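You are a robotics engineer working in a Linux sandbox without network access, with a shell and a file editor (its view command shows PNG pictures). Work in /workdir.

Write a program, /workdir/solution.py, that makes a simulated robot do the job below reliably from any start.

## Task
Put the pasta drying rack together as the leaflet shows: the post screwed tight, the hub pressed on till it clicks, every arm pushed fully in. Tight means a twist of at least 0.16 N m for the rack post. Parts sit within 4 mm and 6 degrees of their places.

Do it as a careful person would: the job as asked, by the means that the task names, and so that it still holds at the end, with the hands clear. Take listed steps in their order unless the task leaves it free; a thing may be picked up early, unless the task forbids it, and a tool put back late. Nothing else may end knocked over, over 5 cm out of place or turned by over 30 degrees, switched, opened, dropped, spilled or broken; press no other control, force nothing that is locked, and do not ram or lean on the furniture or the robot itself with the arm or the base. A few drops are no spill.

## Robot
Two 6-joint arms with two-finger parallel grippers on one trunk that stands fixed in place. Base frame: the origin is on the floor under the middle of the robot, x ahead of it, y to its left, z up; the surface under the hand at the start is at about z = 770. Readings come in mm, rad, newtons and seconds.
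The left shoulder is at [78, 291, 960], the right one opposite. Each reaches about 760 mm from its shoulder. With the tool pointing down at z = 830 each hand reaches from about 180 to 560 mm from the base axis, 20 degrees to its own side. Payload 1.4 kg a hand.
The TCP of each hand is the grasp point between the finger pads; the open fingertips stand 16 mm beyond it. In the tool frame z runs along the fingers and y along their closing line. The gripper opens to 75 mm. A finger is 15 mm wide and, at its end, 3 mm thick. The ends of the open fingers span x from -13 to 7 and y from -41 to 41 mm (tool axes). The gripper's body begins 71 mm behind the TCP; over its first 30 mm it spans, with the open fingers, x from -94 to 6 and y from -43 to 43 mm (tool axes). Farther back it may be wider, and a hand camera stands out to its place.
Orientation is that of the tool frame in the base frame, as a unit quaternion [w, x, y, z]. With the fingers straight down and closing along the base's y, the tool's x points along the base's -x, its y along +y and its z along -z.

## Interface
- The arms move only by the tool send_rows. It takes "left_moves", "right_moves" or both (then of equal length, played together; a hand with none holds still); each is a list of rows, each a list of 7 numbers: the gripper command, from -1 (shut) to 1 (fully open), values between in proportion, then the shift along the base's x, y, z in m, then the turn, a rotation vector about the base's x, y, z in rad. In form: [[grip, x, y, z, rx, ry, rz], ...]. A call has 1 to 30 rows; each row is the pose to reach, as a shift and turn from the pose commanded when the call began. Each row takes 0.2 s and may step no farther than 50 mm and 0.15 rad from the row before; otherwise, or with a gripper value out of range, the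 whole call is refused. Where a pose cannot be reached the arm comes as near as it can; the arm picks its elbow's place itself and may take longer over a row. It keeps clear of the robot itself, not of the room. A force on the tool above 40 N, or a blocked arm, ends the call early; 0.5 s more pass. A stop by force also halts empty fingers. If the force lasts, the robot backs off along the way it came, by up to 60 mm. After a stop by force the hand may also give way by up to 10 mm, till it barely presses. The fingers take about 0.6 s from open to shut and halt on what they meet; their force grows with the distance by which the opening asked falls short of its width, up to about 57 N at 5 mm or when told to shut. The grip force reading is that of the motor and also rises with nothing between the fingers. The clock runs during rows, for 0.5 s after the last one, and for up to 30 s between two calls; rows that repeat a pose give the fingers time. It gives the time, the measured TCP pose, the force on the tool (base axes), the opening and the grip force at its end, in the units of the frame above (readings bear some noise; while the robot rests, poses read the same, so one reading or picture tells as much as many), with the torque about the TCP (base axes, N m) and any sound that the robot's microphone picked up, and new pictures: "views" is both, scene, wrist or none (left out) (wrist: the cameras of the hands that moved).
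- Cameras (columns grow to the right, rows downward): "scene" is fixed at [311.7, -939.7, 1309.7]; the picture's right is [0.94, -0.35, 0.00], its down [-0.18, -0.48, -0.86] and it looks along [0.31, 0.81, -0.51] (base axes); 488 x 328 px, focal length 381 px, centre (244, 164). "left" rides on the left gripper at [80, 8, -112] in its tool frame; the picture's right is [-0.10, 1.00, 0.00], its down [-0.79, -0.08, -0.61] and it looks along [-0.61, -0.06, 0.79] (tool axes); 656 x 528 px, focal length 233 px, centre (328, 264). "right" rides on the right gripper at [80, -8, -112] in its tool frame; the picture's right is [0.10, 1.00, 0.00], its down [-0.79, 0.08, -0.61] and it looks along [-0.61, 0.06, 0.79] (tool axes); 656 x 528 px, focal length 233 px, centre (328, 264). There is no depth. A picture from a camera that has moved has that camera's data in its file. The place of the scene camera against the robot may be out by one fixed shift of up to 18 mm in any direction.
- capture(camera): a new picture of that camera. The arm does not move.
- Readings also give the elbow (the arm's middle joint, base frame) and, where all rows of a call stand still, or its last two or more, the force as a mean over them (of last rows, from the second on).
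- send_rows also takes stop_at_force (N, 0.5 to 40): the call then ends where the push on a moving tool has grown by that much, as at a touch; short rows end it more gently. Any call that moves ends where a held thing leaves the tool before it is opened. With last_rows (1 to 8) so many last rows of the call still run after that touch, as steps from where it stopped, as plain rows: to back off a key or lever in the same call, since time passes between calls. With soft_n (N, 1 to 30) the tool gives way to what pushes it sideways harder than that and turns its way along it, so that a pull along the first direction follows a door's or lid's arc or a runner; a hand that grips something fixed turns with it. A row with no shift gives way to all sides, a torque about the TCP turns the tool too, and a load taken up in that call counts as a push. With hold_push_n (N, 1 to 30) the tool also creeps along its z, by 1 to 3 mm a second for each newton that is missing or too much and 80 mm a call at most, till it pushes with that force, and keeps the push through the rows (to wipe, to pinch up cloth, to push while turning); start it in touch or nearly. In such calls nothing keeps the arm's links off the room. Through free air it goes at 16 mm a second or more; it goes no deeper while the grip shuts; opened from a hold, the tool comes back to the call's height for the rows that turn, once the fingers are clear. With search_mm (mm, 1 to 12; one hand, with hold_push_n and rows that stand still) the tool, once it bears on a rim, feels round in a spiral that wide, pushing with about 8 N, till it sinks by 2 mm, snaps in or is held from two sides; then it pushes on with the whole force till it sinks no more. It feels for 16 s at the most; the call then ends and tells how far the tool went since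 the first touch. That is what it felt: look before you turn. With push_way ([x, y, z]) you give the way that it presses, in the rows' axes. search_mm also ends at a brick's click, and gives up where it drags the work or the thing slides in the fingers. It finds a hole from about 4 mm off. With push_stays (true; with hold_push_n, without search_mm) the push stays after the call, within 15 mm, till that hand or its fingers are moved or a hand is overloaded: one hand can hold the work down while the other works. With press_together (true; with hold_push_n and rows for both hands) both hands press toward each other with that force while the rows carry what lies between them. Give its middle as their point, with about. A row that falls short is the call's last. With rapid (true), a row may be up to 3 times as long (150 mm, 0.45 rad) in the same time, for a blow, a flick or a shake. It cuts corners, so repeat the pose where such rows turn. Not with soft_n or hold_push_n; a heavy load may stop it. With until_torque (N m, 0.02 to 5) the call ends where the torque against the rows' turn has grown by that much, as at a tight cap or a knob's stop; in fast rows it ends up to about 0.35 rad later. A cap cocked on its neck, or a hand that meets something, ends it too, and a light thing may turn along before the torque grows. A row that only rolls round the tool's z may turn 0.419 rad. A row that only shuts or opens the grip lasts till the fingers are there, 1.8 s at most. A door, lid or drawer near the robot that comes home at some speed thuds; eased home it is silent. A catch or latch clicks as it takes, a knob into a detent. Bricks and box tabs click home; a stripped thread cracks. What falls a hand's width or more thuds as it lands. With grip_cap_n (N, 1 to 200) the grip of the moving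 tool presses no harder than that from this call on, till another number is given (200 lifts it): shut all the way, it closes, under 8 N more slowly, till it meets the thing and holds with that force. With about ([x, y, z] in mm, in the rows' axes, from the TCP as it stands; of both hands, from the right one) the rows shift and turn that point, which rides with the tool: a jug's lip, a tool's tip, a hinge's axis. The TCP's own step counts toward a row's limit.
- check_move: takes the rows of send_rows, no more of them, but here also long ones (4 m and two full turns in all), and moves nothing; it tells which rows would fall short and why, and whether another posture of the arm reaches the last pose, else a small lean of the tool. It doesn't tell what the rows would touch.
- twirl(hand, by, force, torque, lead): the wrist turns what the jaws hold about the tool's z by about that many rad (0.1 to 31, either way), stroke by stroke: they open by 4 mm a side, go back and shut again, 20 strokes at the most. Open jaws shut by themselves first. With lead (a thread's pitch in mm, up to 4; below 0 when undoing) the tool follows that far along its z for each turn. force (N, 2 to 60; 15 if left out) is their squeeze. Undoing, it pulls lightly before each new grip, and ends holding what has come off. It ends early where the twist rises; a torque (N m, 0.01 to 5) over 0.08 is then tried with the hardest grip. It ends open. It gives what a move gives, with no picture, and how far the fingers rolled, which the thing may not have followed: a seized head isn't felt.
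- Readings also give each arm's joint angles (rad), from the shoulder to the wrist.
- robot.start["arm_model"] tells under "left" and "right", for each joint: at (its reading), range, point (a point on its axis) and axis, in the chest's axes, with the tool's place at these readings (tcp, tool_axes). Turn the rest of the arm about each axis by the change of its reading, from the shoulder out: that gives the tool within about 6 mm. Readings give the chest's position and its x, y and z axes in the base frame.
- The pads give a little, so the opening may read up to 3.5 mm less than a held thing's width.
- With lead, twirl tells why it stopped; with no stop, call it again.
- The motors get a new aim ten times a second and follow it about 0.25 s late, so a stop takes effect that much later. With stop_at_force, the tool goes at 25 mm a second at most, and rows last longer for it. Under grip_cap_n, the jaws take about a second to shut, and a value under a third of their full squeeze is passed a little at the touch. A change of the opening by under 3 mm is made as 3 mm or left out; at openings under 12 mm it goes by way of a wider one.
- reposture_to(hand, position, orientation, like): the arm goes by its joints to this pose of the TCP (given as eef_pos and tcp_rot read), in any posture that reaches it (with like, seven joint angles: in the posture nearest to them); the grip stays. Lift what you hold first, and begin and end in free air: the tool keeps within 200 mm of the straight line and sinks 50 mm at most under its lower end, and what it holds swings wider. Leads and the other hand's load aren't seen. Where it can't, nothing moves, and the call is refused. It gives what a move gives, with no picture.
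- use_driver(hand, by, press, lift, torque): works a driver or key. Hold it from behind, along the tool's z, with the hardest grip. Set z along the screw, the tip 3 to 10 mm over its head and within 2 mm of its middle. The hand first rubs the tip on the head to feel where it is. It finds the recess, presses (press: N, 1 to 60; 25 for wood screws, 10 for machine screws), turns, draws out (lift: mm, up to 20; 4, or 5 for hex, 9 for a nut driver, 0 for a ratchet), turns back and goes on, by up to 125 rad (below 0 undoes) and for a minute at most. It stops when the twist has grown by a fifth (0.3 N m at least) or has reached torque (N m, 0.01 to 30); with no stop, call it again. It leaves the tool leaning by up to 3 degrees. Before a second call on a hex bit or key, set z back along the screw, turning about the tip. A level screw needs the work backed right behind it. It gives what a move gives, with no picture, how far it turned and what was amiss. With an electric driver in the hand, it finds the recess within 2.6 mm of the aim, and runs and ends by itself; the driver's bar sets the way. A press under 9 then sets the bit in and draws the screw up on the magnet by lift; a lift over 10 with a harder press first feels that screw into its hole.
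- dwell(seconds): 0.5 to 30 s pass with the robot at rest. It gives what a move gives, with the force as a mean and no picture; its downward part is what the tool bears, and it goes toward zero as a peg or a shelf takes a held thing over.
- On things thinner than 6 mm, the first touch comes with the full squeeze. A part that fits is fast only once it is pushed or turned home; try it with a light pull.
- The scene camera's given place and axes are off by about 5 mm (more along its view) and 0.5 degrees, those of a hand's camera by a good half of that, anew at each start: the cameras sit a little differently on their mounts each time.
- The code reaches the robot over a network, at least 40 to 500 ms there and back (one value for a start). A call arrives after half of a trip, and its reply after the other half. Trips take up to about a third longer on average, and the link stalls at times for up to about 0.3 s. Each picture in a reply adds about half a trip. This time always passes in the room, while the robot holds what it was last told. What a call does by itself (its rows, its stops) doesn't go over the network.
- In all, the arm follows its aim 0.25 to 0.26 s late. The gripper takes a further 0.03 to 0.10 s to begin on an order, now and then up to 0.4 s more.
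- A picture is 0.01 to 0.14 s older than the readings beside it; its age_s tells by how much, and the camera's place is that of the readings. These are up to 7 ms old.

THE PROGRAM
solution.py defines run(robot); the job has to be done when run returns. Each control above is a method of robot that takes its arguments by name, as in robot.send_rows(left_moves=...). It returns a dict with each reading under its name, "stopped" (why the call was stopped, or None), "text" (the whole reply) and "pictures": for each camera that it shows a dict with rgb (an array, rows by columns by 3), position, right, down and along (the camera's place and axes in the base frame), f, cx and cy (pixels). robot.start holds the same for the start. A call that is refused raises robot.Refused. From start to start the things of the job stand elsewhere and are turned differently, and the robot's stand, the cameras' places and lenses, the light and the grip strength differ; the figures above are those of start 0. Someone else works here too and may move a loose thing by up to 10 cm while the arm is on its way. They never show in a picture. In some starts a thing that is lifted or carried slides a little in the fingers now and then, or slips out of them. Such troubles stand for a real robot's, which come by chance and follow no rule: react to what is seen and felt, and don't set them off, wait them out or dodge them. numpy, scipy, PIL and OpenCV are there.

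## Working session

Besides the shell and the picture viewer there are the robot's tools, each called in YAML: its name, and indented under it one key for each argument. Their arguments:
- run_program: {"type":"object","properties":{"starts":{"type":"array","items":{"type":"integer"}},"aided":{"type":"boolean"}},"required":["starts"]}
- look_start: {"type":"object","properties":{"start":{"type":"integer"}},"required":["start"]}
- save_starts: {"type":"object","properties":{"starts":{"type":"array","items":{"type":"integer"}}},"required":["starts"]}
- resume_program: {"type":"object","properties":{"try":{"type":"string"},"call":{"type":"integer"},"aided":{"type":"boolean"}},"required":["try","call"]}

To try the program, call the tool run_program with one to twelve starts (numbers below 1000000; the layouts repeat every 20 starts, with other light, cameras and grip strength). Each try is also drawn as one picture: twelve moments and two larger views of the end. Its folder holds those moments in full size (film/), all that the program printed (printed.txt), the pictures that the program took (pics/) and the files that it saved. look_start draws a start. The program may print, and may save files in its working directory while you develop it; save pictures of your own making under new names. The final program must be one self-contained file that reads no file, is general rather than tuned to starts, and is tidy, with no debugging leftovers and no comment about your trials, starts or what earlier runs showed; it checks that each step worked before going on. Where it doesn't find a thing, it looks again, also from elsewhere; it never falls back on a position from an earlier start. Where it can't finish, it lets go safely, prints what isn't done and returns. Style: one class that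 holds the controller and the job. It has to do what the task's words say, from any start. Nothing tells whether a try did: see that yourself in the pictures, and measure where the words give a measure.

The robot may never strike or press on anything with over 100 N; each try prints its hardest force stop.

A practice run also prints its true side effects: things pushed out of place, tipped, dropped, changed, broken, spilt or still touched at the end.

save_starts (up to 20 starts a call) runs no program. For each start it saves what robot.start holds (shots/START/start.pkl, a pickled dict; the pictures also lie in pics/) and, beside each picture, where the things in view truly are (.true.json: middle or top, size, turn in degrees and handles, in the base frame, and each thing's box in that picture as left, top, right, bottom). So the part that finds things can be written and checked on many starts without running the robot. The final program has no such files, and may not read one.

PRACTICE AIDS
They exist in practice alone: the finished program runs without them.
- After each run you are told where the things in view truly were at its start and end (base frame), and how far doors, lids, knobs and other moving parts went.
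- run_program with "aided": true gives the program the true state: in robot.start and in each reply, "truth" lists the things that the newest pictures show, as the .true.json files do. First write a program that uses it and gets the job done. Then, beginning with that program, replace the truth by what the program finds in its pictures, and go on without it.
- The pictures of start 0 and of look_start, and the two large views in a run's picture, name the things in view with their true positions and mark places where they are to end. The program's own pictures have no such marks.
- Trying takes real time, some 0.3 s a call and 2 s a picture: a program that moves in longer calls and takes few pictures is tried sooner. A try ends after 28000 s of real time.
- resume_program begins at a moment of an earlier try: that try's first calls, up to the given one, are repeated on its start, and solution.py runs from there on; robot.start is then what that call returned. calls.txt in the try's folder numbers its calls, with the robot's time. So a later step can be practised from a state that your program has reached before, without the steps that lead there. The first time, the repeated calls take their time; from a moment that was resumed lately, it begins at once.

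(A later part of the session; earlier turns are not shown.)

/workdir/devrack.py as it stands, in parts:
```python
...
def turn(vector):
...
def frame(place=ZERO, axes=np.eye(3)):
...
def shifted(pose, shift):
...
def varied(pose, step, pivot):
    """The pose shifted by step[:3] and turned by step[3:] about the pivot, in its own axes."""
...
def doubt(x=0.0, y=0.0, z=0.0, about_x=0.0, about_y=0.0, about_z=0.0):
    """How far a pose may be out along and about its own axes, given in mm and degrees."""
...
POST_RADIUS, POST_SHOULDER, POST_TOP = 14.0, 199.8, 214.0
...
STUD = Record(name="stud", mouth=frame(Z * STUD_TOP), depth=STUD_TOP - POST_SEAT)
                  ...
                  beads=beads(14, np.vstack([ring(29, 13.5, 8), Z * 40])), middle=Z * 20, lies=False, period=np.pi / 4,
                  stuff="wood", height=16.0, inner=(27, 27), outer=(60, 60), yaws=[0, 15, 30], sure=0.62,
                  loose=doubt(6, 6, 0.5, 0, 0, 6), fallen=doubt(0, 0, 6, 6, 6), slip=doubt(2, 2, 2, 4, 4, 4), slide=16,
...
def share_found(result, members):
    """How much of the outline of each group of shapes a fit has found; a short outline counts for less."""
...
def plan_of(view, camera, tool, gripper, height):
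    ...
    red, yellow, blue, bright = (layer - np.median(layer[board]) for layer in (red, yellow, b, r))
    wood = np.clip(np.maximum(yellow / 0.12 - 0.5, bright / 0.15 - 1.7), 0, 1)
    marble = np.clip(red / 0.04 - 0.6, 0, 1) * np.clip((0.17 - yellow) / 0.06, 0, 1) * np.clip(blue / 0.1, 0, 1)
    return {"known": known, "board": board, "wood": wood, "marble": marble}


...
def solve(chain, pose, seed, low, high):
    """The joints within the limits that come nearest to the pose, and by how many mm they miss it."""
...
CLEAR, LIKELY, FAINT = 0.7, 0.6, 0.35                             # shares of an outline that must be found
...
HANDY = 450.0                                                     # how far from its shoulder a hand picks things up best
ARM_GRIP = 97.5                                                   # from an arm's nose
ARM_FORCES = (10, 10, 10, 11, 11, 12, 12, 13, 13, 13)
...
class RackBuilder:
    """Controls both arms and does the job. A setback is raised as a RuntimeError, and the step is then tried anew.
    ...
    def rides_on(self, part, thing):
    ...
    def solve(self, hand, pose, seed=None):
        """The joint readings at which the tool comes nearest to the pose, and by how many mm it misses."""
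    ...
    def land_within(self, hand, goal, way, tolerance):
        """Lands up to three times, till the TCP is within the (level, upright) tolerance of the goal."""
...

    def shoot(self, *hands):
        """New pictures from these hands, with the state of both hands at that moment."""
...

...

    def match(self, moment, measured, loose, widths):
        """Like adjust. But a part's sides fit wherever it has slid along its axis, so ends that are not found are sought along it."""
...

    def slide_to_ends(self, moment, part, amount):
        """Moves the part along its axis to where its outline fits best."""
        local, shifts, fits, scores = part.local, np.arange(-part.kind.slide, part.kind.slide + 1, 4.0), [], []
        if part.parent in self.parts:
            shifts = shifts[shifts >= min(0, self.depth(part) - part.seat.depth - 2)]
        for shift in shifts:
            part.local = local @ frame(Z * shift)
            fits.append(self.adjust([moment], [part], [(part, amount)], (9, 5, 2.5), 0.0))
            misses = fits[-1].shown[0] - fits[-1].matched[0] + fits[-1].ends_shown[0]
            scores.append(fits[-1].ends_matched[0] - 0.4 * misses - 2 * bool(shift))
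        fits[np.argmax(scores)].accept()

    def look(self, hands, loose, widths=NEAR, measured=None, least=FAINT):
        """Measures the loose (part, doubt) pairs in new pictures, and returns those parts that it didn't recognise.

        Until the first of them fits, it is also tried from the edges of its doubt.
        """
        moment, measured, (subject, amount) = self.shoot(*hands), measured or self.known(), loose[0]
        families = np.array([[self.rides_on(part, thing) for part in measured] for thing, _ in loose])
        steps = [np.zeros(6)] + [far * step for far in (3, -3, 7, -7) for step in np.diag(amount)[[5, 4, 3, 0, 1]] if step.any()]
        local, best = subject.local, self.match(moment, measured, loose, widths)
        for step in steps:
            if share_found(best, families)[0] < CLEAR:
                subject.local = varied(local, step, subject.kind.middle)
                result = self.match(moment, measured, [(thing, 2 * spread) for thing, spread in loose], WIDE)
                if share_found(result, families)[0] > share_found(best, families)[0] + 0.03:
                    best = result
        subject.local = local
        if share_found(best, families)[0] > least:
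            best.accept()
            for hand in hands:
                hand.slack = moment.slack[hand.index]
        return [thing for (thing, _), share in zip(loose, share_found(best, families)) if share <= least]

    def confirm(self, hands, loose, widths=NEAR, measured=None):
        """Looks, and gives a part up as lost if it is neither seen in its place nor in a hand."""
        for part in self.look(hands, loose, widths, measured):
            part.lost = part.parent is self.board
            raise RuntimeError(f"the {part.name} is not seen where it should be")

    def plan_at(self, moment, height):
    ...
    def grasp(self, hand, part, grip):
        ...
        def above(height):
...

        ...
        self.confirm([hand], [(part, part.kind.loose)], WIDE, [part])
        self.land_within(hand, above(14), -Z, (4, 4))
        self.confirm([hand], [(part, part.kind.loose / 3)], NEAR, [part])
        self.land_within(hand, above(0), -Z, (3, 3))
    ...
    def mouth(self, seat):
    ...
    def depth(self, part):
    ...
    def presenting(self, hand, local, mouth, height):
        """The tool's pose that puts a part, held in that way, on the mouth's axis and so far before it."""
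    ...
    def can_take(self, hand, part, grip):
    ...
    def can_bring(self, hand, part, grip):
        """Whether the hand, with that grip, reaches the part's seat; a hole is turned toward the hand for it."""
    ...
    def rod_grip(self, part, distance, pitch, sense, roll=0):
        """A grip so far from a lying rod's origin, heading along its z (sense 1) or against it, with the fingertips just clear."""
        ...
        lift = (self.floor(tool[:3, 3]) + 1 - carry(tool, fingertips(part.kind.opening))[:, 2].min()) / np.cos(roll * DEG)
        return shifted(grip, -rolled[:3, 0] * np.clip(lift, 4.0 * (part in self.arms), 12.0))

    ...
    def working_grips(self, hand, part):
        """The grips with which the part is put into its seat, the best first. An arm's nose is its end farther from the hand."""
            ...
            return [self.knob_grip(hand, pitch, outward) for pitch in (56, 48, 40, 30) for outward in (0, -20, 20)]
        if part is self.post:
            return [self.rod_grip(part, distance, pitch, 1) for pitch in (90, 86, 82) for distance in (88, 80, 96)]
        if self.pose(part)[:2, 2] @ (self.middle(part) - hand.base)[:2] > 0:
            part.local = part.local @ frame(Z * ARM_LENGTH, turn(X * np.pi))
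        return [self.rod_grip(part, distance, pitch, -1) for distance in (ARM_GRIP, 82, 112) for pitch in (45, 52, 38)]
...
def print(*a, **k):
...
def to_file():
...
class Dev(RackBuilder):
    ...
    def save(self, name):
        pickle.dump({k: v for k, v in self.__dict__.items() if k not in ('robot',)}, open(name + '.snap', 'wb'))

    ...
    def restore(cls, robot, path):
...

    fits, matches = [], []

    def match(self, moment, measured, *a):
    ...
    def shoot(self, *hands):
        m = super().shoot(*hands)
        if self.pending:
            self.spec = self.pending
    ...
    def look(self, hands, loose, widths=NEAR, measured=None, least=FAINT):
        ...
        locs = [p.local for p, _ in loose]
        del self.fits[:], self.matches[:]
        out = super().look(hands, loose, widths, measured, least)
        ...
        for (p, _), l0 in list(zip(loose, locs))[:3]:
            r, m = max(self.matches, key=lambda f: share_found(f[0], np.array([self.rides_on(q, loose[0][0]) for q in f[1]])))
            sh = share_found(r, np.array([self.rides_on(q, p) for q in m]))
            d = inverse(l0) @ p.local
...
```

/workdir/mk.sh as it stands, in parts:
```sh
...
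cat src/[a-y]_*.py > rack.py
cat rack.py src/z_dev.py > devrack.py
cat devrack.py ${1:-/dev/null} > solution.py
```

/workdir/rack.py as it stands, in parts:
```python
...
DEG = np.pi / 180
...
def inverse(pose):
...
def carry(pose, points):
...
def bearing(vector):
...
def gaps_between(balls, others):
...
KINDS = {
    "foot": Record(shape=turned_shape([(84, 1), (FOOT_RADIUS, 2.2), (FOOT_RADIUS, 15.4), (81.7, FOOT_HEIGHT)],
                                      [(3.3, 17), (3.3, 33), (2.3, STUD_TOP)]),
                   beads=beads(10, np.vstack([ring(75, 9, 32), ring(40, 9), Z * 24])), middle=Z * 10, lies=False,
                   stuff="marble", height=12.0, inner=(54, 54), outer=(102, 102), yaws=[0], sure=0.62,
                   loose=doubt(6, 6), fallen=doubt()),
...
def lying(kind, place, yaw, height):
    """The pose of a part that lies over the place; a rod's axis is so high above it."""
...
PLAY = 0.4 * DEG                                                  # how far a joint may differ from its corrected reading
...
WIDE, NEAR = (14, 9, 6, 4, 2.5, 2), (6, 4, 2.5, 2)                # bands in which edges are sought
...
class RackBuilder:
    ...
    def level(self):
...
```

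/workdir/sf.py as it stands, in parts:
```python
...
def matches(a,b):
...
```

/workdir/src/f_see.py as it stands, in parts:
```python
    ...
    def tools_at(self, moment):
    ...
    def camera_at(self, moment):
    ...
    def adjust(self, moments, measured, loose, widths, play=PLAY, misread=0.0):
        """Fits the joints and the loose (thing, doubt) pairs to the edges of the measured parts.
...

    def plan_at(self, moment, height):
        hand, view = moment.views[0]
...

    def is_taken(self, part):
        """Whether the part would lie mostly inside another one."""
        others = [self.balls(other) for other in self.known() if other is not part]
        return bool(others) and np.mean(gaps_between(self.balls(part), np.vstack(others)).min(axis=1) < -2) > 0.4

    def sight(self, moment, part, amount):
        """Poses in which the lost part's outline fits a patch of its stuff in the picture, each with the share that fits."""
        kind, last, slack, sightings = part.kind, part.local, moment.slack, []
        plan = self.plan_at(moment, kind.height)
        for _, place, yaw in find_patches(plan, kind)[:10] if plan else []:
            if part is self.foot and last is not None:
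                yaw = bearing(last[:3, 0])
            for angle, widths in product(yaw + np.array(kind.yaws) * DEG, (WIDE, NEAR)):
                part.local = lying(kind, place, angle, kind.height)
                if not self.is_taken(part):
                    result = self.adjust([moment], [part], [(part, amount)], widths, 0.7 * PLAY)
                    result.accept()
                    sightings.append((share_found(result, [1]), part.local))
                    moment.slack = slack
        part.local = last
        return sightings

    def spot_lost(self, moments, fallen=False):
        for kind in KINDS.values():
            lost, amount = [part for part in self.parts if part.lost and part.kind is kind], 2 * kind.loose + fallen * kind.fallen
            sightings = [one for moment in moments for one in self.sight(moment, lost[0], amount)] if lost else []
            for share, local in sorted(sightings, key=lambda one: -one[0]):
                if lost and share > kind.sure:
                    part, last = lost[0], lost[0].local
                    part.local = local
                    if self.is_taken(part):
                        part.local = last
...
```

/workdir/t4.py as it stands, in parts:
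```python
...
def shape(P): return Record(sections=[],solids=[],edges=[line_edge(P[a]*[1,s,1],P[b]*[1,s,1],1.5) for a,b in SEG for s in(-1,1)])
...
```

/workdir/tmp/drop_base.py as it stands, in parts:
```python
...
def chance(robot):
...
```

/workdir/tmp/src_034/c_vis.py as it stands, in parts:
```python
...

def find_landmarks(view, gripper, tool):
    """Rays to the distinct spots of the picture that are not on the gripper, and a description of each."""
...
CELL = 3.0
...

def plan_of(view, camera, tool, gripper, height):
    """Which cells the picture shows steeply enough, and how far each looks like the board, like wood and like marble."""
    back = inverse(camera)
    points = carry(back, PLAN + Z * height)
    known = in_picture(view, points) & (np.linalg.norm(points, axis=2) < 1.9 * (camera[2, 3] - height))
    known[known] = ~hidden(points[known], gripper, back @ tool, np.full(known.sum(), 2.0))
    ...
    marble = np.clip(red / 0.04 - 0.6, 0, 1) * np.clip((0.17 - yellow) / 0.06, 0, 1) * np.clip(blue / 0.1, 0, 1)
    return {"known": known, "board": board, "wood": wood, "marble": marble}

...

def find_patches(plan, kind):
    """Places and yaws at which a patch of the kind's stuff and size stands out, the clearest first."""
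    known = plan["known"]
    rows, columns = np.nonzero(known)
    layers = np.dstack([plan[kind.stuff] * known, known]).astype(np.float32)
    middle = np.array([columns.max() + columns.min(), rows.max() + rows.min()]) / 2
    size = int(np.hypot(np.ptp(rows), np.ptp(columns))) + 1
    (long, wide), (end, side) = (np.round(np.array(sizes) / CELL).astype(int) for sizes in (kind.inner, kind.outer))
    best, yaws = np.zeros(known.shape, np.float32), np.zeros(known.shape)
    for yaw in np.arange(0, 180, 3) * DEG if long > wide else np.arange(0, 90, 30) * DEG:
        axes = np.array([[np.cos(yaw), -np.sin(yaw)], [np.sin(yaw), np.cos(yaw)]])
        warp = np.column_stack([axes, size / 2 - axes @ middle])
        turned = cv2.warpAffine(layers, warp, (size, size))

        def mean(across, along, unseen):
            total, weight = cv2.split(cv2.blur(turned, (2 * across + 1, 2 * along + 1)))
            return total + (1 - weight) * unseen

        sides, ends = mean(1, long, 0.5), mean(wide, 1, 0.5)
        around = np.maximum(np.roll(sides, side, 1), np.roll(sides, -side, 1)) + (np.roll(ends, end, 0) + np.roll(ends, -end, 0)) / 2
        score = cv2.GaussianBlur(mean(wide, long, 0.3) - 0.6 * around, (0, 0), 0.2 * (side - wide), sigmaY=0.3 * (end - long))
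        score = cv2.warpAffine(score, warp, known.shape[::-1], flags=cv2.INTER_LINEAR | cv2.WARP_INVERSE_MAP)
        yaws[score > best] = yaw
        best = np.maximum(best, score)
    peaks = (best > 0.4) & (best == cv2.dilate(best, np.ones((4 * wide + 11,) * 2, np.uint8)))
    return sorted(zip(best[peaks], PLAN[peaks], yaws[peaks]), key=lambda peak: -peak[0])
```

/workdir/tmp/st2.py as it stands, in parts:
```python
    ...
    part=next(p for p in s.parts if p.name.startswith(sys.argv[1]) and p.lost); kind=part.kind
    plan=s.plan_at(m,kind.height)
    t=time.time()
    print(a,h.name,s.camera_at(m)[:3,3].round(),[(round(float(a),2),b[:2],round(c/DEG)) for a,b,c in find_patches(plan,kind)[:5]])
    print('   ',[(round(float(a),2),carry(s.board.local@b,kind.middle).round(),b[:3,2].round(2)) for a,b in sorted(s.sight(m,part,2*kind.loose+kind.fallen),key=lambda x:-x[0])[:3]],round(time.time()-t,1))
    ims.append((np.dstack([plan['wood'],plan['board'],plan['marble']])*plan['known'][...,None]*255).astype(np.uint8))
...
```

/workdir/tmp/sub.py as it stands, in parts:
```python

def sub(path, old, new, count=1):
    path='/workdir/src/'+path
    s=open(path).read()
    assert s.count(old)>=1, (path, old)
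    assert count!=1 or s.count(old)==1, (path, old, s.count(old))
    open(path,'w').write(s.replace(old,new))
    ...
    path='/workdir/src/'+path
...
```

View /workdir/tmp/a.png

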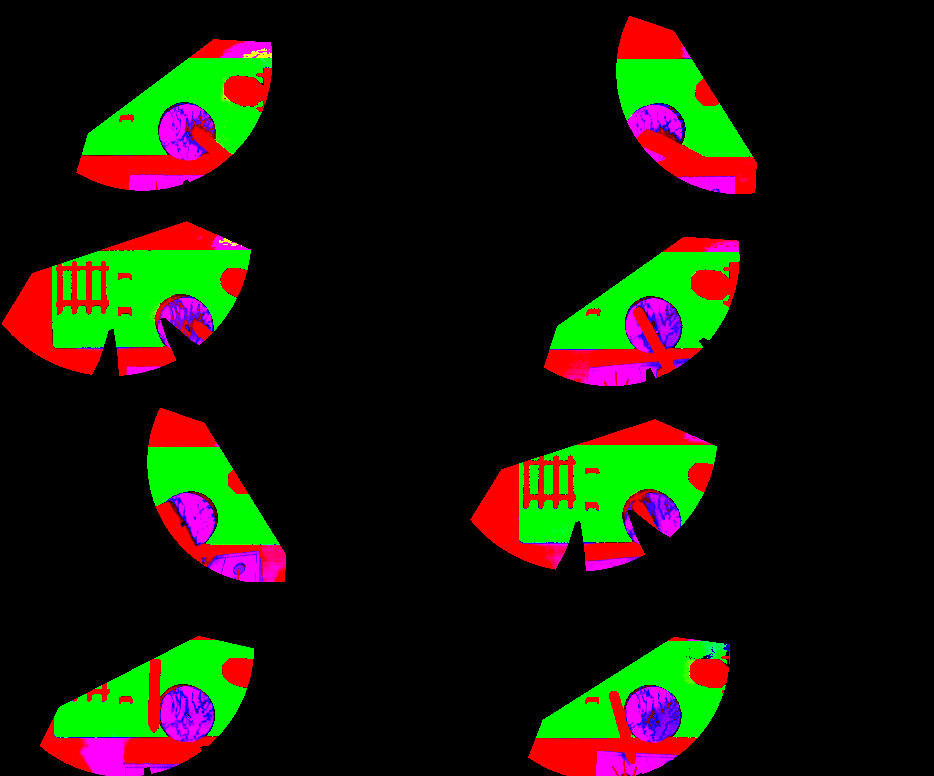

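```bash
cd /workdir && cat > tmp/e.py <<'E'
import sys; sys.path.insert(0,'/workdir/tmp')
from sub import *
sub('c_vis.py','''def plan_of(view, camera, tool, gripper, height):
    """Which cells the picture shows steeply enough, and how far each looks like the board, like wood and like marble."""''','''def plan_of(view, camera, tool, gripper, height, slant):
    """Which cells the picture shows within the slant, their colour, and how far each looks like board, wood and marble."""''')
sub('c_vis.py','< 1.9 * (camera[2, 3] - height))','< slant * (camera[2, 3] - height))')
sub('c_vis.py','''"wood": wood, "marble": marble}''','''"wood": wood, "marble": marble, "colour": np.dstack([yellow / 0.2, bright / 0.4])}''')
between('c_vis.py','def find_patches','    peaks =','''def find_patches(plan, kind):
    """Places and yaws at which a patch of the kind's stuff and size stands out from its surroundings, the clearest first."""
    known = plan["known"]
    rows, columns = np.nonzero(known)
    layers = np.dstack([plan[kind.stuff] * known, known, plan["colour"]]).astype(np.float32)
    middle = np.array([columns.max() + columns.min(), rows.max() + rows.min()]) / 2
    size = int(np.hypot(np.ptp(rows), np.ptp(columns))) + 1
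    (long, wide), (end, side) = (np.round(np.array(sizes) / CELL).astype(int) for sizes in (kind.inner, kind.outer))
    best, yaws = np.zeros(known.shape, np.float32), np.zeros(known.shape)
    for yaw in np.arange(0, 180, 3) * DEG if long > wide else np.arange(0, 90, 30) * DEG:
        axes = np.array([[np.cos(yaw), -np.sin(yaw)], [np.sin(yaw), np.cos(yaw)]])
        warp = np.column_stack([axes, size / 2 - axes @ middle])
        turned = cv2.warpAffine(layers, warp, (size, size))
        core, rim = cv2.blur(turned, (2 * wide + 1, 3)), cv2.blur(turned, (3, 3))

        def alike(inside, outside):
            contrast = np.minimum(np.hypot(*cv2.split(inside[..., 2:] - outside[..., 2:])), 1)
            return outside[..., 0] * (1 - contrast) + 0.5 * (1 - outside[..., 1])

        sides = np.maximum(*[cv2.blur(alike(core, np.roll(rim, way * side, 1)), (1, 2 * long + 1)) for way in (1, -1)])
        ends = sum(alike(np.roll(core, way * long, 0), np.roll(core, way * end, 0)) for way in (1, -1)) / 2
        score = cv2.blur(core[..., 0] + 0.3 * (1 - core[..., 1]), (1, 2 * long + 1)) - 0.6 * (sides + ends)
        score = cv2.GaussianBlur(score, (0, 0), 0.2 * (side - wide), sigmaY=0.3 * (end - long))
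        score = cv2.warpAffine(score, warp, known.shape[::-1], flags=cv2.INTER_LINEAR | cv2.WARP_INVERSE_MAP)
        yaws[score > best] = yaw
        best = np.maximum(best, score)
''')
between('f_see.py','    def plan_at','    def is_taken','''    def plan_at(self, moment, height, slant=1.9):
        hand, view = moment.views[0]
        tool, gripper = self.tools_at(moment)[hand.index], moment.grippers[hand.index]
        return plan_of(view, tool @ hand.mount, tool, gripper, self.level() + height, slant)

''')
E
python3 tmp/e.py && ./mk.sh && sed -i 's/plan=s.plan_at(m,kind.height)/plan=s.plan_at(m,kind.height,2.5)/' tmp/st2.py && python3 tmp/st2.py post 035_start0:0 035_start0:1 035_start0:2 035_start7:0 035_start7:1 035_start7:2 035_start4:0 035_start6:0
```

```text
035_start0:0 right [421 -274 1040] [(0.89, array([531, 74]), 57), (0.84, array([693, -49]), 48), (0.79, array([723, -118]), 111), (0.77, array([531, 194]), 3), (0.55, array([390, 14]), 105)]
    [(0.58, array([728, -119, 805]), array([-0.24, 0.96, 0.16])), (0.41, array([726, -125, 800]), array([0.3, -0.95, -0.06])), (0.35, array([730, -240, 804]), array([0.22, 0.97, -0.11]))] 1.8
035_start0:1 left [452 115 1028] [(0.92, array([678, -112]), 78), (0.56, array([783, 131]), 45), (0.55, array([351, -259]), 51), (0.52, array([393, -175]), 81)]
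    [(0.05, array([355, -132, 799]), array([-0.71, -0.7, 0])), (0.03, array([354, -130, 799]), array([-0.68, -0.73, -0.01])), (0.01, array([354, -128, 798]), array([0.69, 0.72, 0]))] 0.9
035_start0:2 right [363 -368 1060] [(0.88, array([525, 56]), 57), (0.7, array([687, -43]), 51), (0.61, array([375, -247]), 108), (0.6, array([573, -406]), 81), (0.58, array([756, -514]), 120)]
    [(0.45, array([726, -278, 800]), array([-0.01, -1, -0.02])), (0.43, array([725, -275, 799]), array([-0.01, 1, 0])), (0.43, array([724, -274, 799]), array([-0.02, 1, 0]))] 2.0
035_start7:0 right [429 -270 1037] [(0.9, array([675, -142]), 36), (0.86, array([528, 116]), 57), (0.83, array([519, 167]), 135), (0.8, array([723, -190]), 81), (0.64, array([750, -328]), 117)]
    [(0.58, array([723, -217, 800]), array([-0.13, 0.99, 0.02])), (0.58, array([726, -216, 798]), array([-0.13, 0.99, 0.02])), (0.54, array([721, -215, 801]), array([0.13, -0.99, -0.02]))] 1.4
035_start7:1 left [461 107 1025] [(0.98, array([678, -160]), 33), (0.87, array([723, -31]), 93), (0.57, array([396, -178]), 84), (0.54, array([351, -259]), 54), (0.5, array([780, 122]), 45)]
    [(0.58, array([733, -27, 796]), array([0.08, -0.99, -0.07])), (0.38, array([733, -20, 794]), array([-0.1, 0.99, 0.03])), (0.36, array([723, -26, 795]), array([0.05, -1, -0.03]))] 1.3
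035_start7:2 right [371 -367 1057] [(0.86, array([525, 59]), 57), (0.59, array([756, -517]), 120), (0.59, array([795, -580]), 99), (0.58, array([729, -268]), 93), (0.58, array([573, -403]), 78)]
    [(0.66, array([729, -285, 797]), array([0.06, -1, 0.02])), (0.64, array([729, -285, 797]), array([0.06, -1, 0.02])), (0.63, array([728, -278, 799]), array([-0.03, 1, 0.02]))] 1.9
035_start4:0 right [432 -330 1040] [(0.87, array([528, 71]), 57), (0.82, array([582, -238]), 177), (0.65, array([741, -208]), 66), (0.65, array([741, -130]), 114), (0.64, array([801, -583]), 111)]
    [(0.94, array([577, -236, 795]), array([1, -0.03, 0])), (0.9, array([580, -236, 794]), array([1, -0.02, -0.02])), (0.76, array([582, -236, 794]), array([-1, 0.01, 0.04]))] 1.9
035_start6:0 right [450 -297 1037] [(0.89, array([672, -235]), 15), (0.87, array([531, 71]), 57), (0.82, array([732, -124]), 105), (0.71, array([726, -292]), 75), (0.63, array([516, 188]), 3)]
    [(0.88, array([675, -233, 796]), array([0.96, 0.28, -0.01])), (0.88, array([675, -233, 796]), array([0.96, 0.28, -0.01])), (0.77, array([677, -233, 795]), array([-0.96, -0.28, 0.04]))] 1.4
```

```bash
cd /workdir && cat > tmp/e.py <<'E'
import sys; sys.path.insert(0,'/workdir/tmp')
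from sub import *
between('f_see.py','    def is_taken','            for share, local in sorted','''    def is_taken(self, part):
        """Whether the part would lie mostly inside another one."""
        balls, others = self.balls(part), [self.balls(other) for other in self.known() if other is not part]
        return bool(others) and np.mean(gaps_between(balls, np.vstack(others)).min(axis=1) < -balls[:, 3] / 2) > 0.4

    def sight(self, moment, part, fallen):
        """Poses in which the lost part's outline fits a patch of its stuff in the picture, each with the share that fits.

        A part that may have fallen is also sought farther out, tilted, and on top of something.
        """
        kind, last, slack, sightings = part.kind, part.local, moment.slack, []
        plan, eye = self.plan_at(moment, kind.height, 2.5 if fallen else 1.9), carry(inverse(self.board.local), self.camera_at(moment)[:3, 3])
        for _, place, yaw in find_patches(plan, kind)[:12] if plan else []:
            if part is self.foot and last is not None:
                yaw = bearing(last[:3, 0])
            rises = (0, 15) if fallen and kind.fallen.any() else (0,)
            for angle, rise, widths in product(yaw + np.array(kind.yaws) * DEG, rises, (WIDE, NEAR)):
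                part.local = lying(kind, place + (eye - place) * rise / eye[2], angle, kind.height)
                if not self.is_taken(part):
                    result = self.adjust([moment], [part], [(part, 2 * kind.loose + fallen * kind.fallen)], widths, 0.7 * PLAY)
                    result.accept()
                    sightings.append((likeness(result, 0), part.local))
                    moment.slack = slack
        part.local = last
        return sightings

    def spot_lost(self, moments, fallen=False):
        for kind in KINDS.values():
            lost = [part for part in self.parts if part.lost and part.kind is kind]
            sightings = [one for moment in moments for one in self.sight(moment, lost[0], fallen)] if lost else []
''')
sub('c_vis.py','''def find_landmarks''','''def likeness(result, k):
    """The share of a shape's outline that a fit has found, with its ends counted thrice: any two lines may pass for a rod's sides."""
    return (result.matched[k] + 2 * result.ends_matched[k]) / (result.shown[k] + 2 * result.ends_shown[k] + 8)


def find_landmarks''')
E
python3 tmp/e.py && ./mk.sh && sed -i 's/2\*kind.loose+kind.fallen/True/' tmp/st2.py && python3 tmp/st2.py post 035_start0:0 035_start0:1 035_start0:2 035_start7:0 035_start7:1 035_start7:2 035_start4:0 035_start6:0 | grep "^  "; OMP_NUM_THREADS=1 python3 sv.py 034
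```

```text
    [(0.64, array([517, 178, 816]), array([1, 0.05, -0.01])), (0.64, array([523, 183, 814]), array([-1, -0.04, 0.02])), (0.61, array([672, -66, 813]), array([0.65, 0.76, -0.08]))] 3.4
    [(0.55, array([659, -97, 817]), array([0.36, 0.93, 0.08])), (0.55, array([660, -100, 816]), array([-0.37, -0.93, -0.05])), (0.53, array([657, -101, 817]), array([-0.37, -0.93, -0.06]))] 2.5
    [(0.64, array([705, -280, 816]), array([-0.16, -0.98, 0.1])), (0.63, array([704, -278, 817]), array([0.15, 0.98, -0.09])), (0.62, array([690, -48, 799]), array([0.64, 0.76, -0.02]))] 6.6
    [(0.85, array([668, -145, 811]), array([-0.87, -0.49, -0.01])), (0.85, array([668, -145, 811]), array([-0.87, -0.49, -0.01])), (0.75, array([661, -149, 812]), array([0.87, 0.5, 0.07]))] 4.2
    [(0.92, array([674, -150, 813]), array([0.84, 0.53, 0.02])), (0.9, array([674, -150, 813]), array([0.85, 0.53, 0.02])), (0.81, array([667, -153, 813]), array([-0.85, -0.53, -0.02]))] 3.2
    [(0.66, array([729, -268, 797]), array([0.07, -1, 0.02])), (0.66, array([728, -268, 797]), array([0.07, -1, 0.02])), (0.65, array([729, -269, 797]), array([-0.06, 1, -0.02]))] 5.8
    [(0.94, array([577, -236, 795]), array([1, -0.03, 0])), (0.93, array([577, -236, 796]), array([1, -0.03, 0])), (0.88, array([580, -236, 794]), array([1, -0.02, -0.02]))] 6.3
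    [(0.9, array([675, -233, 798]), array([0.96, 0.28, -0.01])), (0.89, array([675, -233, 796]), array([0.96, 0.28, -0.01])), (0.89, array([675, -233, 796]), array([0.96, 0.28, -0.01]))] 4.2
034_start29 n=8 n=8 lvl 780.2 err 1 -1 1 2 2 2 2 3 3 -1 -1 | f 0.96/0.25 p 0.73/0.58 h 0.91/0.51 a 0.93/0.67 sl 0.2 cpu 43
034_start30 n=11 n=11 lvl 780.1 err 1 1 1 1 1 1 1 1 4 2 10 | f 0.94/0.00 p 0.93/0.57 h 0.90/0.45 a 0.93/0.66 sl 0.3 cpu 32
034_start31 n=11 n=11 lvl 780.2 err 2 1 2 3 2 2 2 2 1 3 8 | f 0.88/0.00 p 0.92/0.52 h 0.90/0.50 a 0.92/0.60 sl 0.3 cpu 31
034_start32 n=11 n=11 lvl 780.3 err 2 0 2 2 2 3 2 3 4 6 8 | f 0.92/0.24 p 0.90/0.58 h 0.86/0.39 a 0.92/0.61 sl 0.4 cpu 31
034_start33 n=11 n=11 lvl 780.4 err 2 1 1 5 1 1 1 7 7 1 5 | f 0.93/0.21 p 0.82/0.70 h 0.90/0.45 a 0.91/0.63 sl 0.2 cpu 32
034_start34 n=11 n=11 lvl 779.8 err 2 1 1 1 1 1 2 2 2 10 5 | f 0.92/0.28 p 0.91/0.60 h 0.91/0.44 a 0.93/0.71 sl 0.3 cpu 31
034_start35 n=9 n=11 lvl 780.2 err 2 1 2 3 3 2 2 3 4 6 4 | f 0.88/0.81 p 0.92/0.52 h 0.88/0.45 a 0.92/0.68 sl 0.3 cpu 35
034_start36 n=11 n=11 lvl 779.4 err 3 2 2 2 3 2 2 2 3 9 11 | f 0.89/0.78 p 0.94/0.54 h 0.91/0.50 a 0.93/0.63 sl 0.3 cpu 32
034_start37 n=11 n=11 lvl 780.0 err 2 1 2 1 1 2 3 1 1 8 10 | f 0.93/0.22 p 0.91/0.61 h 0.90/0.52 a 0.93/0.67 sl 0.4 cpu 29
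034_start38 n=11 n=11 lvl 780.6 err 2 1 2 1 1 1 1 1 1 1 4 | f 0.91/0.29 p 0.89/0.67 h 0.92/0.40 a 0.93/0.59 sl 0.2 cpu 30
034_start39 n=11 n=11 lvl 780.8 err 2 2 2 3 3 3 3 4 3 3 1 | f 0.94/0.24 p 0.90/0.79 h 0.90/0.43 a 0.93/0.66 sl 0.4 cpu 27
034_start40 n=11 n=11 lvl 780.2 err 1 2 2 2 2 2 2 2 5 4 2 | f 0.93/0.26 p 0.89/0.59 h 0.87/0.45 a 0.93/0.77 sl 0.4 cpu 26
```

```bash
cd /workdir && cat > tmp/e.py <<'E'
import sys; sys.path.insert(0,'/workdir/tmp')
from sub import *
between('c_vis.py','    wood = np.clip','    return {"known"','''    glare = np.clip((r - 0.66) / 0.05, 0, 1)
    wood = np.clip(np.maximum(yellow / 0.12 - 0.5, bright / 0.15 - 1.7), glare, 1)
    marble = np.clip(red / 0.04 - 0.6, glare, 1) * np.clip((0.17 - yellow) / 0.06, 0, 1) * np.clip(blue / 0.1, 0, 1)
''')
sub('b_shapes.py','yaws=[0, 15, 30], sure=0.62','yaws=[0, 15, 30], sure=0.7')
between('f_see.py','    def match(self','    def confirm(self','''    def slide_to_ends(self, moment, part, amount):
        """Moves the part along its axis to where its outline fits best, if its ends are found there."""
        local, shifts, fits, scores = part.local, np.arange(-part.kind.slide, part.kind.slide + 1, 4.0), [], []
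        if part.parent in self.parts:
            shifts = shifts[shifts >= min(0, self.depth(part) - part.seat.depth - 2)]
        for shift in shifts:
            part.local = local @ frame(Z * shift)
            fits.append(self.adjust([moment], [part], [(part, amount)], (9, 5, 2.5), 0.0))
            misses = fits[-1].shown[0] - fits[-1].matched[0] + fits[-1].ends_shown[0]
            scores.append(fits[-1].ends_matched[0] - 0.4 * misses - 2 * bool(shift))
        best, part.local = fits[np.argmax(scores)], local
        if has_ends(best, 0):
            best.accept()

    def look(self, hands, loose, widths=NEAR, measured=None, least=FAINT):
        """Measures the loose (part, doubt) pairs in new pictures, and returns those parts that it didn't recognise.

        Until the first of them fits, it is also tried from the edges of its doubt. And as a part's sides fit wherever
        it has slid along its axis, ends that are not found are sought along it.
        """
        moment, measured, (subject, amount) = self.shoot(*hands), measured or self.known(), loose[0]
        families = np.array([[self.rides_on(part, thing) for part in measured] for thing, _ in loose])
        steps = [np.zeros(6)] + [far * step for far in (3, -3, 7, -7) for step in np.diag(amount)[[5, 4, 3, 0, 1]] if step.any()]
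        local, first = subject.local, self.adjust([moment], measured, loose, widths)
        best = first
        for step in steps:
            if share_found(best, families)[0] < CLEAR:
                subject.local = varied(local, step, subject.kind.middle)
                result = self.adjust([moment], measured, [(thing, 2 * spread) for thing, spread in loose], WIDE)
                if share_found(result, families)[0] > share_found(best, families)[0] + 0.03:
                    best = result
        sliding = [(part, spread) for part, spread in loose if spread[2] > 0.6]
        for part, spread in sliding:
            if not has_ends(best, measured.index(part)):
                best.accept()
                self.slide_to_ends(moment, part, spread)
                best = self.adjust([moment], measured, loose, NEAR)
        first.undo()
        unseen = [part for (part, _), share in zip(loose, share_found(best, families)) if share <= least]
        unseen += [part for part, _ in sliding if best.ends_matched[measured.index(part)] < 0.3 * best.ends_shown[measured.index(part)] - 1]
        if subject not in unseen:
            best.accept()
            for hand in hands:
                hand.slack = moment.slack[hand.index]
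        self.seen = moment
        return unseen

    def check_way_round(self, post):
        """From afar the post's tenon is easily missed, so the last look is asked whether the post fits better end for end."""
        local, found = post.local, []
        for post.local in (local @ frame(Z * POST_SHOULDER, turn(X * np.pi)), local):
            result = self.adjust([self.seen], [post], [(post, post.kind.loose)], WIDE)
            found.append((2 * result.matched[0] - result.shown[0], result))
        self.margin = found[0][0] - found[1][0]
        if found[0][0] > found[1][0] + 5:
            found[0][1].accept()
            raise RuntimeError("the post lies the other way round")

''')
sub('c_vis.py','''def likeness''','''def has_ends(result, k):
    return result.ends_matched[k] >= 0.6 * result.ends_shown[k] + 2


def likeness''')
between('z_dev.py','    def match(self','    def shoot','')
sub('z_dev.py','fits, matches = [], []','fits = []')
sub('z_dev.py','del self.fits[:], self.matches[:]','del self.fits[:]')
sub('z_dev.py','''            r, m = max(self.matches, key=lambda f: share_found(f[0], np.array([self.rides_on(q, loose[0][0]) for q in f[1]])))
''','''            m = measured or self.known()
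            r = RackBuilder.adjust(self, [self.seen], m, [], (2,), 1e-5) if not out else max([f[0] for f in self.fits if f[1] == m], key=lambda r: r.matched.sum())
''')
sub('z_dev.py',"if k not in ('robot',)}","if k not in ('robot', 'seen')}")
E
python3 tmp/e.py && ./mk.sh && cat > tmp/way.py <<'E'
import sys,glob,io,contextlib
sys.path.insert(0,'/workdir')
from devrack import *
import devrack
class Dropper(Dev): pass
from multiprocessing import Pool
cv2.setNumThreads(1)
def one(d):
    out=[]
    for f in sorted(glob.glob(d+'/l0*.snap')):
        s=Dev.restore(None,f); s.save=lambda n:0; s.play=lambda *a,**k:0
        if s.post.parent is s.foot: break
        hands,loose,widths,measured=s.spec
        if loose[0][0].name!='post' or len(out)>11: continue
        with contextlib.redirect_stdout(io.StringIO()):
            s.look(hands,loose,widths,measured)
        try: s.check_way_round(s.post)
        except RuntimeError: pass
        out.append(f"{'b' if s.post.parent is s.board else 'j' if len(hands)>1 else 'h'}{s.margin:.0f}")
    return d[5:]+' '+' '.join(out)
with Pool(2) as p:
    for o in p.imap(one,sorted(glob.glob('runs/03[45]_*'))): print(o)
E
OMP_NUM_THREADS=1 python3 tmp/way.py; OMP_NUM_THREADS=1 python3 sv.py 034_start29 034_start35 034_start33 034_start40
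```

```text
034_start29 
034_start30 b-28 b-29 h-21 j-18 j-17 j-34 j-1
034_start31 b-33 b-28 h-23 j-18 j-16 j-21 j-26 j-29 j-11 b-27 b-28 h-23
034_start32 b-32 b-30 h-30 j-28 j-9 j-25 j2 j-9 j6 j-4
034_start33 b-27 b-20 h-16 j-22 j-3 j2
034_start34 b-35 b-30 h-23 j-29 j-23 j-3
034_start35 b-29 b-17 h-9 j-18 j-25 j-5
034_start36 b-27 b-34 h-28 j-27 j-17 j-17
034_start37 b-43 b-17 h-19 j-23 j-7 j-5
034_start38 b-27 b-30 h-29 j-30 j-17 j-30 j-28 j-18 j-14
034_start39 b-40 b-37 h-35 j-27 j-22 j-2
034_start40 b-35 b-34 h-36 j-28 j-26 j-18 j-3 j-1
035_start0 b-43 b-31 h-30
035_start1 b-33 b-36 h-37
035_start2 b-35 b-23 h-15
035_start3 b-36 b-30 h-30
035_start4 b-35 b-35 h-36
035_start5 b-40 b-36 h-39
035_start6 b-33 b-30 h-24
035_start7 b-27 b-19 h-13
034_start29 n=10 n=10 lvl 780.4 err 1 1 2 2 2 2 2 2 5 3 -1 | f 0.96/0.25 p 0.88/0.58 h 0.91/0.51 a 0.93/0.76 sl 0.2 cpu 36
034_start33 n=11 n=11 lvl 780.4 err 2 1 1 5 1 1 1 7 7 1 5 | f 0.93/0.21 p 0.82/0.70 h 0.90/0.45 a 0.91/0.63 sl 0.2 cpu 33
034_start35 n=9 n=11 lvl 780.2 err 2 1 2 3 3 2 2 3 4 6 4 | f 0.89/0.81 p 0.92/0.64 h 0.88/0.42 a 0.92/0.70 sl 0.3 cpu 39
034_start40 n=11 n=11 lvl 780.3 err 1 2 2 2 2 2 2 2 5 4 2 | f 0.93/0.26 p 0.89/0.59 h 0.87/0.44 a 0.93/0.77 sl 0.4 cpu 30
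```

```bash
cd /workdir && sed -i 's/if s.post.parent is s.foot: break/if s.post.parent is s.foot: continue/; s/runs\/03\[45\]_\*/runs\/035_start[14]/' tmp/way.py && OMP_NUM_THREADS=1 python3 tmp/way.py; cat > tmp/e.py <<'E'
import sys; sys.path.insert(0,'/workdir/tmp')
from sub import *
sub('f_see.py','        self.seen = moment\n','')
between('f_see.py','    def check_way_round','    def confirm(self','''    def check_way_round(self, hand):
        """From afar the post's tenon is easily missed, so a close look asks whether the post fits better end for end."""
        moment, local, fits = self.shoot(hand), self.post.local, []
        for pose in (local @ frame(Z * POST_SHOULDER, turn(X * np.pi)), local):
            self.post.local = pose
            fits.append(self.adjust([moment], [self.post], [(self.post, self.post.kind.loose)], WIDE))
        reversed_score, score = (2 * result.matched[0] - result.shown[0] for result in fits)
        if reversed_score > score + 5:
            fits[0].accept()
            raise RuntimeError("the post lies the other way round")

''')
sub('g_job.py','''        self.land_within(hand, above(14), -Z, (4, 4))
''','''        if part is self.post:
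            self.check_way_round(hand)
        self.land_within(hand, above(14), -Z, (4, 4))
''')
sub('g_job.py','[self.rod_grip(part, distance, pitch, 1) for pitch in (90, 86, 82) for distance in (88, 80, 96)]','[self.rod_grip(part, distance, pitch, 1) for distance, pitch in POST_GRIPS]')
sub('e_ctl.py','ARM_GRIP = 97.5 ','POST_GRIPS = [(88, 90), (96, 86), (104, 82), (117, 75), (130, 68)]  # distance and pitch: the camera stays over the board at the stud\nARM_GRIP = 97.5 ')
sub('z_dev.py','''        m = super().shoot(*hands)
''','''        m = self.seen = super().shoot(*hands)
''')
sub('g_job.py','''        return shifted(grip, -rolled[:3, 0] * np.clip(lift, 4.0 * (part in self.arms), 12.0))''','''        return shifted(grip, -rolled[:3, 0] * np.clip(lift, 4.0 * (part in self.arms or tool[2, 3] > self.level() + 27), 12.0))''')
E
python3 tmp/e.py && ./mk.sh && cat > tmp/pg.py <<'E'
import sys,glob
sys.path.insert(0,'/workdir')
from devrack import *
class Dropper(Dev): pass
for f in sorted(glob.glob('runs/03[345]_*/c0016_stand_post.snap')):
    s=Dev.restore(None,f); h=s.hands[1]
    print(f[5:16],[int(s.can_take(h,s.post,g))+2*int(s.can_bring(h,s.post,g)) for g in s.working_grips(h,s.post)],[round(float(s.solve(h,shifted(s.pose(s.post)@g,Z*40))[0][2]),2) for g in s.working_grips(h,s.post)],[round(float(s.solve(h,s.presenting(h,inverse(g),s.mouth(STUD),30))[0][2]),2) for g in s.working_grips(h,s.post)])
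E
python3 tmp/pg.py
```

```text
035_start1 b-33 b-36 h-37 b-26 b-29 h-27 b-27 b-28 h-28 j-36 j-7 j-15
035_start4 b-35 b-35 h-36 b4 b15 h19 b28 b18 h12 b18 b14 h14
033_start1/ [2, 3, 3, 1, 1] [0.44, 0.55, 0.71, 0.93, 1.11] [1.92, 1.93, 1.94, 1.93, 1.9]
033_start17 [2, 2, 3, 3, 1] [0.44, 0.44, 0.54, 0.83, 1.03] [1.87, 1.89, 1.89, 1.89, 1.86]
033_start22 [3, 3, 3, 1, 1] [0.6, 0.75, 0.86, 1.05, 1.2] [1.96, 1.98, 1.98, 1.98, 1.95]
033_start24 [2, 3, 3, 1, 1] [0.44, 0.55, 0.72, 0.94, 1.11] [1.92, 1.93, 1.94, 1.93, 1.9]
033_start25 [2, 2, 2, 3, 1] [0.44, 0.44, 0.44, 0.78, 0.99] [1.85, 1.86, 1.87, 1.86, 1.83]
033_start26 [3, 3, 3, 1, 1] [0.59, 0.74, 0.85, 1.04, 1.19] [1.97, 1.99, 1.99, 1.99, 1.96]
033_start27 [3, 3, 1, 1, 1] [0.86, 0.95, 1.04, 1.19, 1.33] [2.05, 2.07, 2.08, 2.06, 2.04]
033_start28 [3, 3, 3, 1, 1] [0.65, 0.78, 0.89, 1.07, 1.22] [1.97, 1.98, 1.99, 1.99, 1.96]Traceback (most recent call last):
  File "/workdir/tmp/pg.py", line 7, in <module>
    print(f[5:16],[int(s.can_take(h,s.post,g))+2*int(s.can_bring(h,s.post,g)) for g in s.working_grips(h,s.post)],[round(float(s.solve(h,shifted(s.pose(s.post)@g,Z*40))[0][2]),2) for g in s.working_grips(h,s.post)],[round(float(s.solve(h,s.presenting(h,inverse(g),s.mouth(STUD),30))[0][2]),2) for g in s.working_grips(h,s.post)])
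                                                     ~~~~~~~~~~~^^^^^^^^^^^^
  File "/workdir/devrack.py", line 1200, in can_bring
    mouth = self.mouth(STUD if part is self.post else TENON)
  File "/workdir/devrack.py", line 1176, in mouth
    return self.pose(self.owner(seat)) @ seat.mouth
           ~~~~~~~~~^^^^^^^^^^^^^^^^^^
  File "/workdir/devrack.py", line 648, in pose
    return thing.local if thing.parent is None else self.pose(thing.parent, tools) @ thing.local
                                                    ~~~~~~~~~~~~~~~~~~~~~~~~~~~~~~~^~~~~~~~~~~~~
ValueError: matmul: Input operand 1 does not have enough dimensions (has 0, gufunc core with signature (n?,k),(k,m?)->(n?,m?) requires 1)
```

```bash
cd /workdir && cat > tmp/e.py <<'E'
import sys; sys.path.insert(0,'/workdir/tmp')
from sub import *
sub('e_ctl.py','POST_GRIPS = [(88, 90), (96, 86), (104, 82), (117, 75), (130, 68)]  # distance and pitch: the camera stays over the board at the stud\n','POST_GRIPS = [(88, 90), (96, 86), (104, 82), (82, 90), (115, 76)]  # distance and pitch, such that the camera clears the board\n')
E
python3 tmp/e.py; cat tmp/drop_base.py > tmp/t_drop.py; cat >> tmp/t_drop.py <<'E'
MOST_SETBACKS = 3

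def run(robot):
    to_file()
    s = Dropper(robot)
    s.victim, s.share, s.rows_open = 'hub', chance(robot).uniform(0.1, 1.0), 3
    s.until = lambda s: s.hub.fast
    s.run()
E
./mk.sh tmp/t_drop.py; python3 mock.py | grep -v "^  \[" | tail -2
```

```text
The rack is put together.
sim 1005.6000000000023 pics 140 calls 496 cpu 12.138628482818604
```

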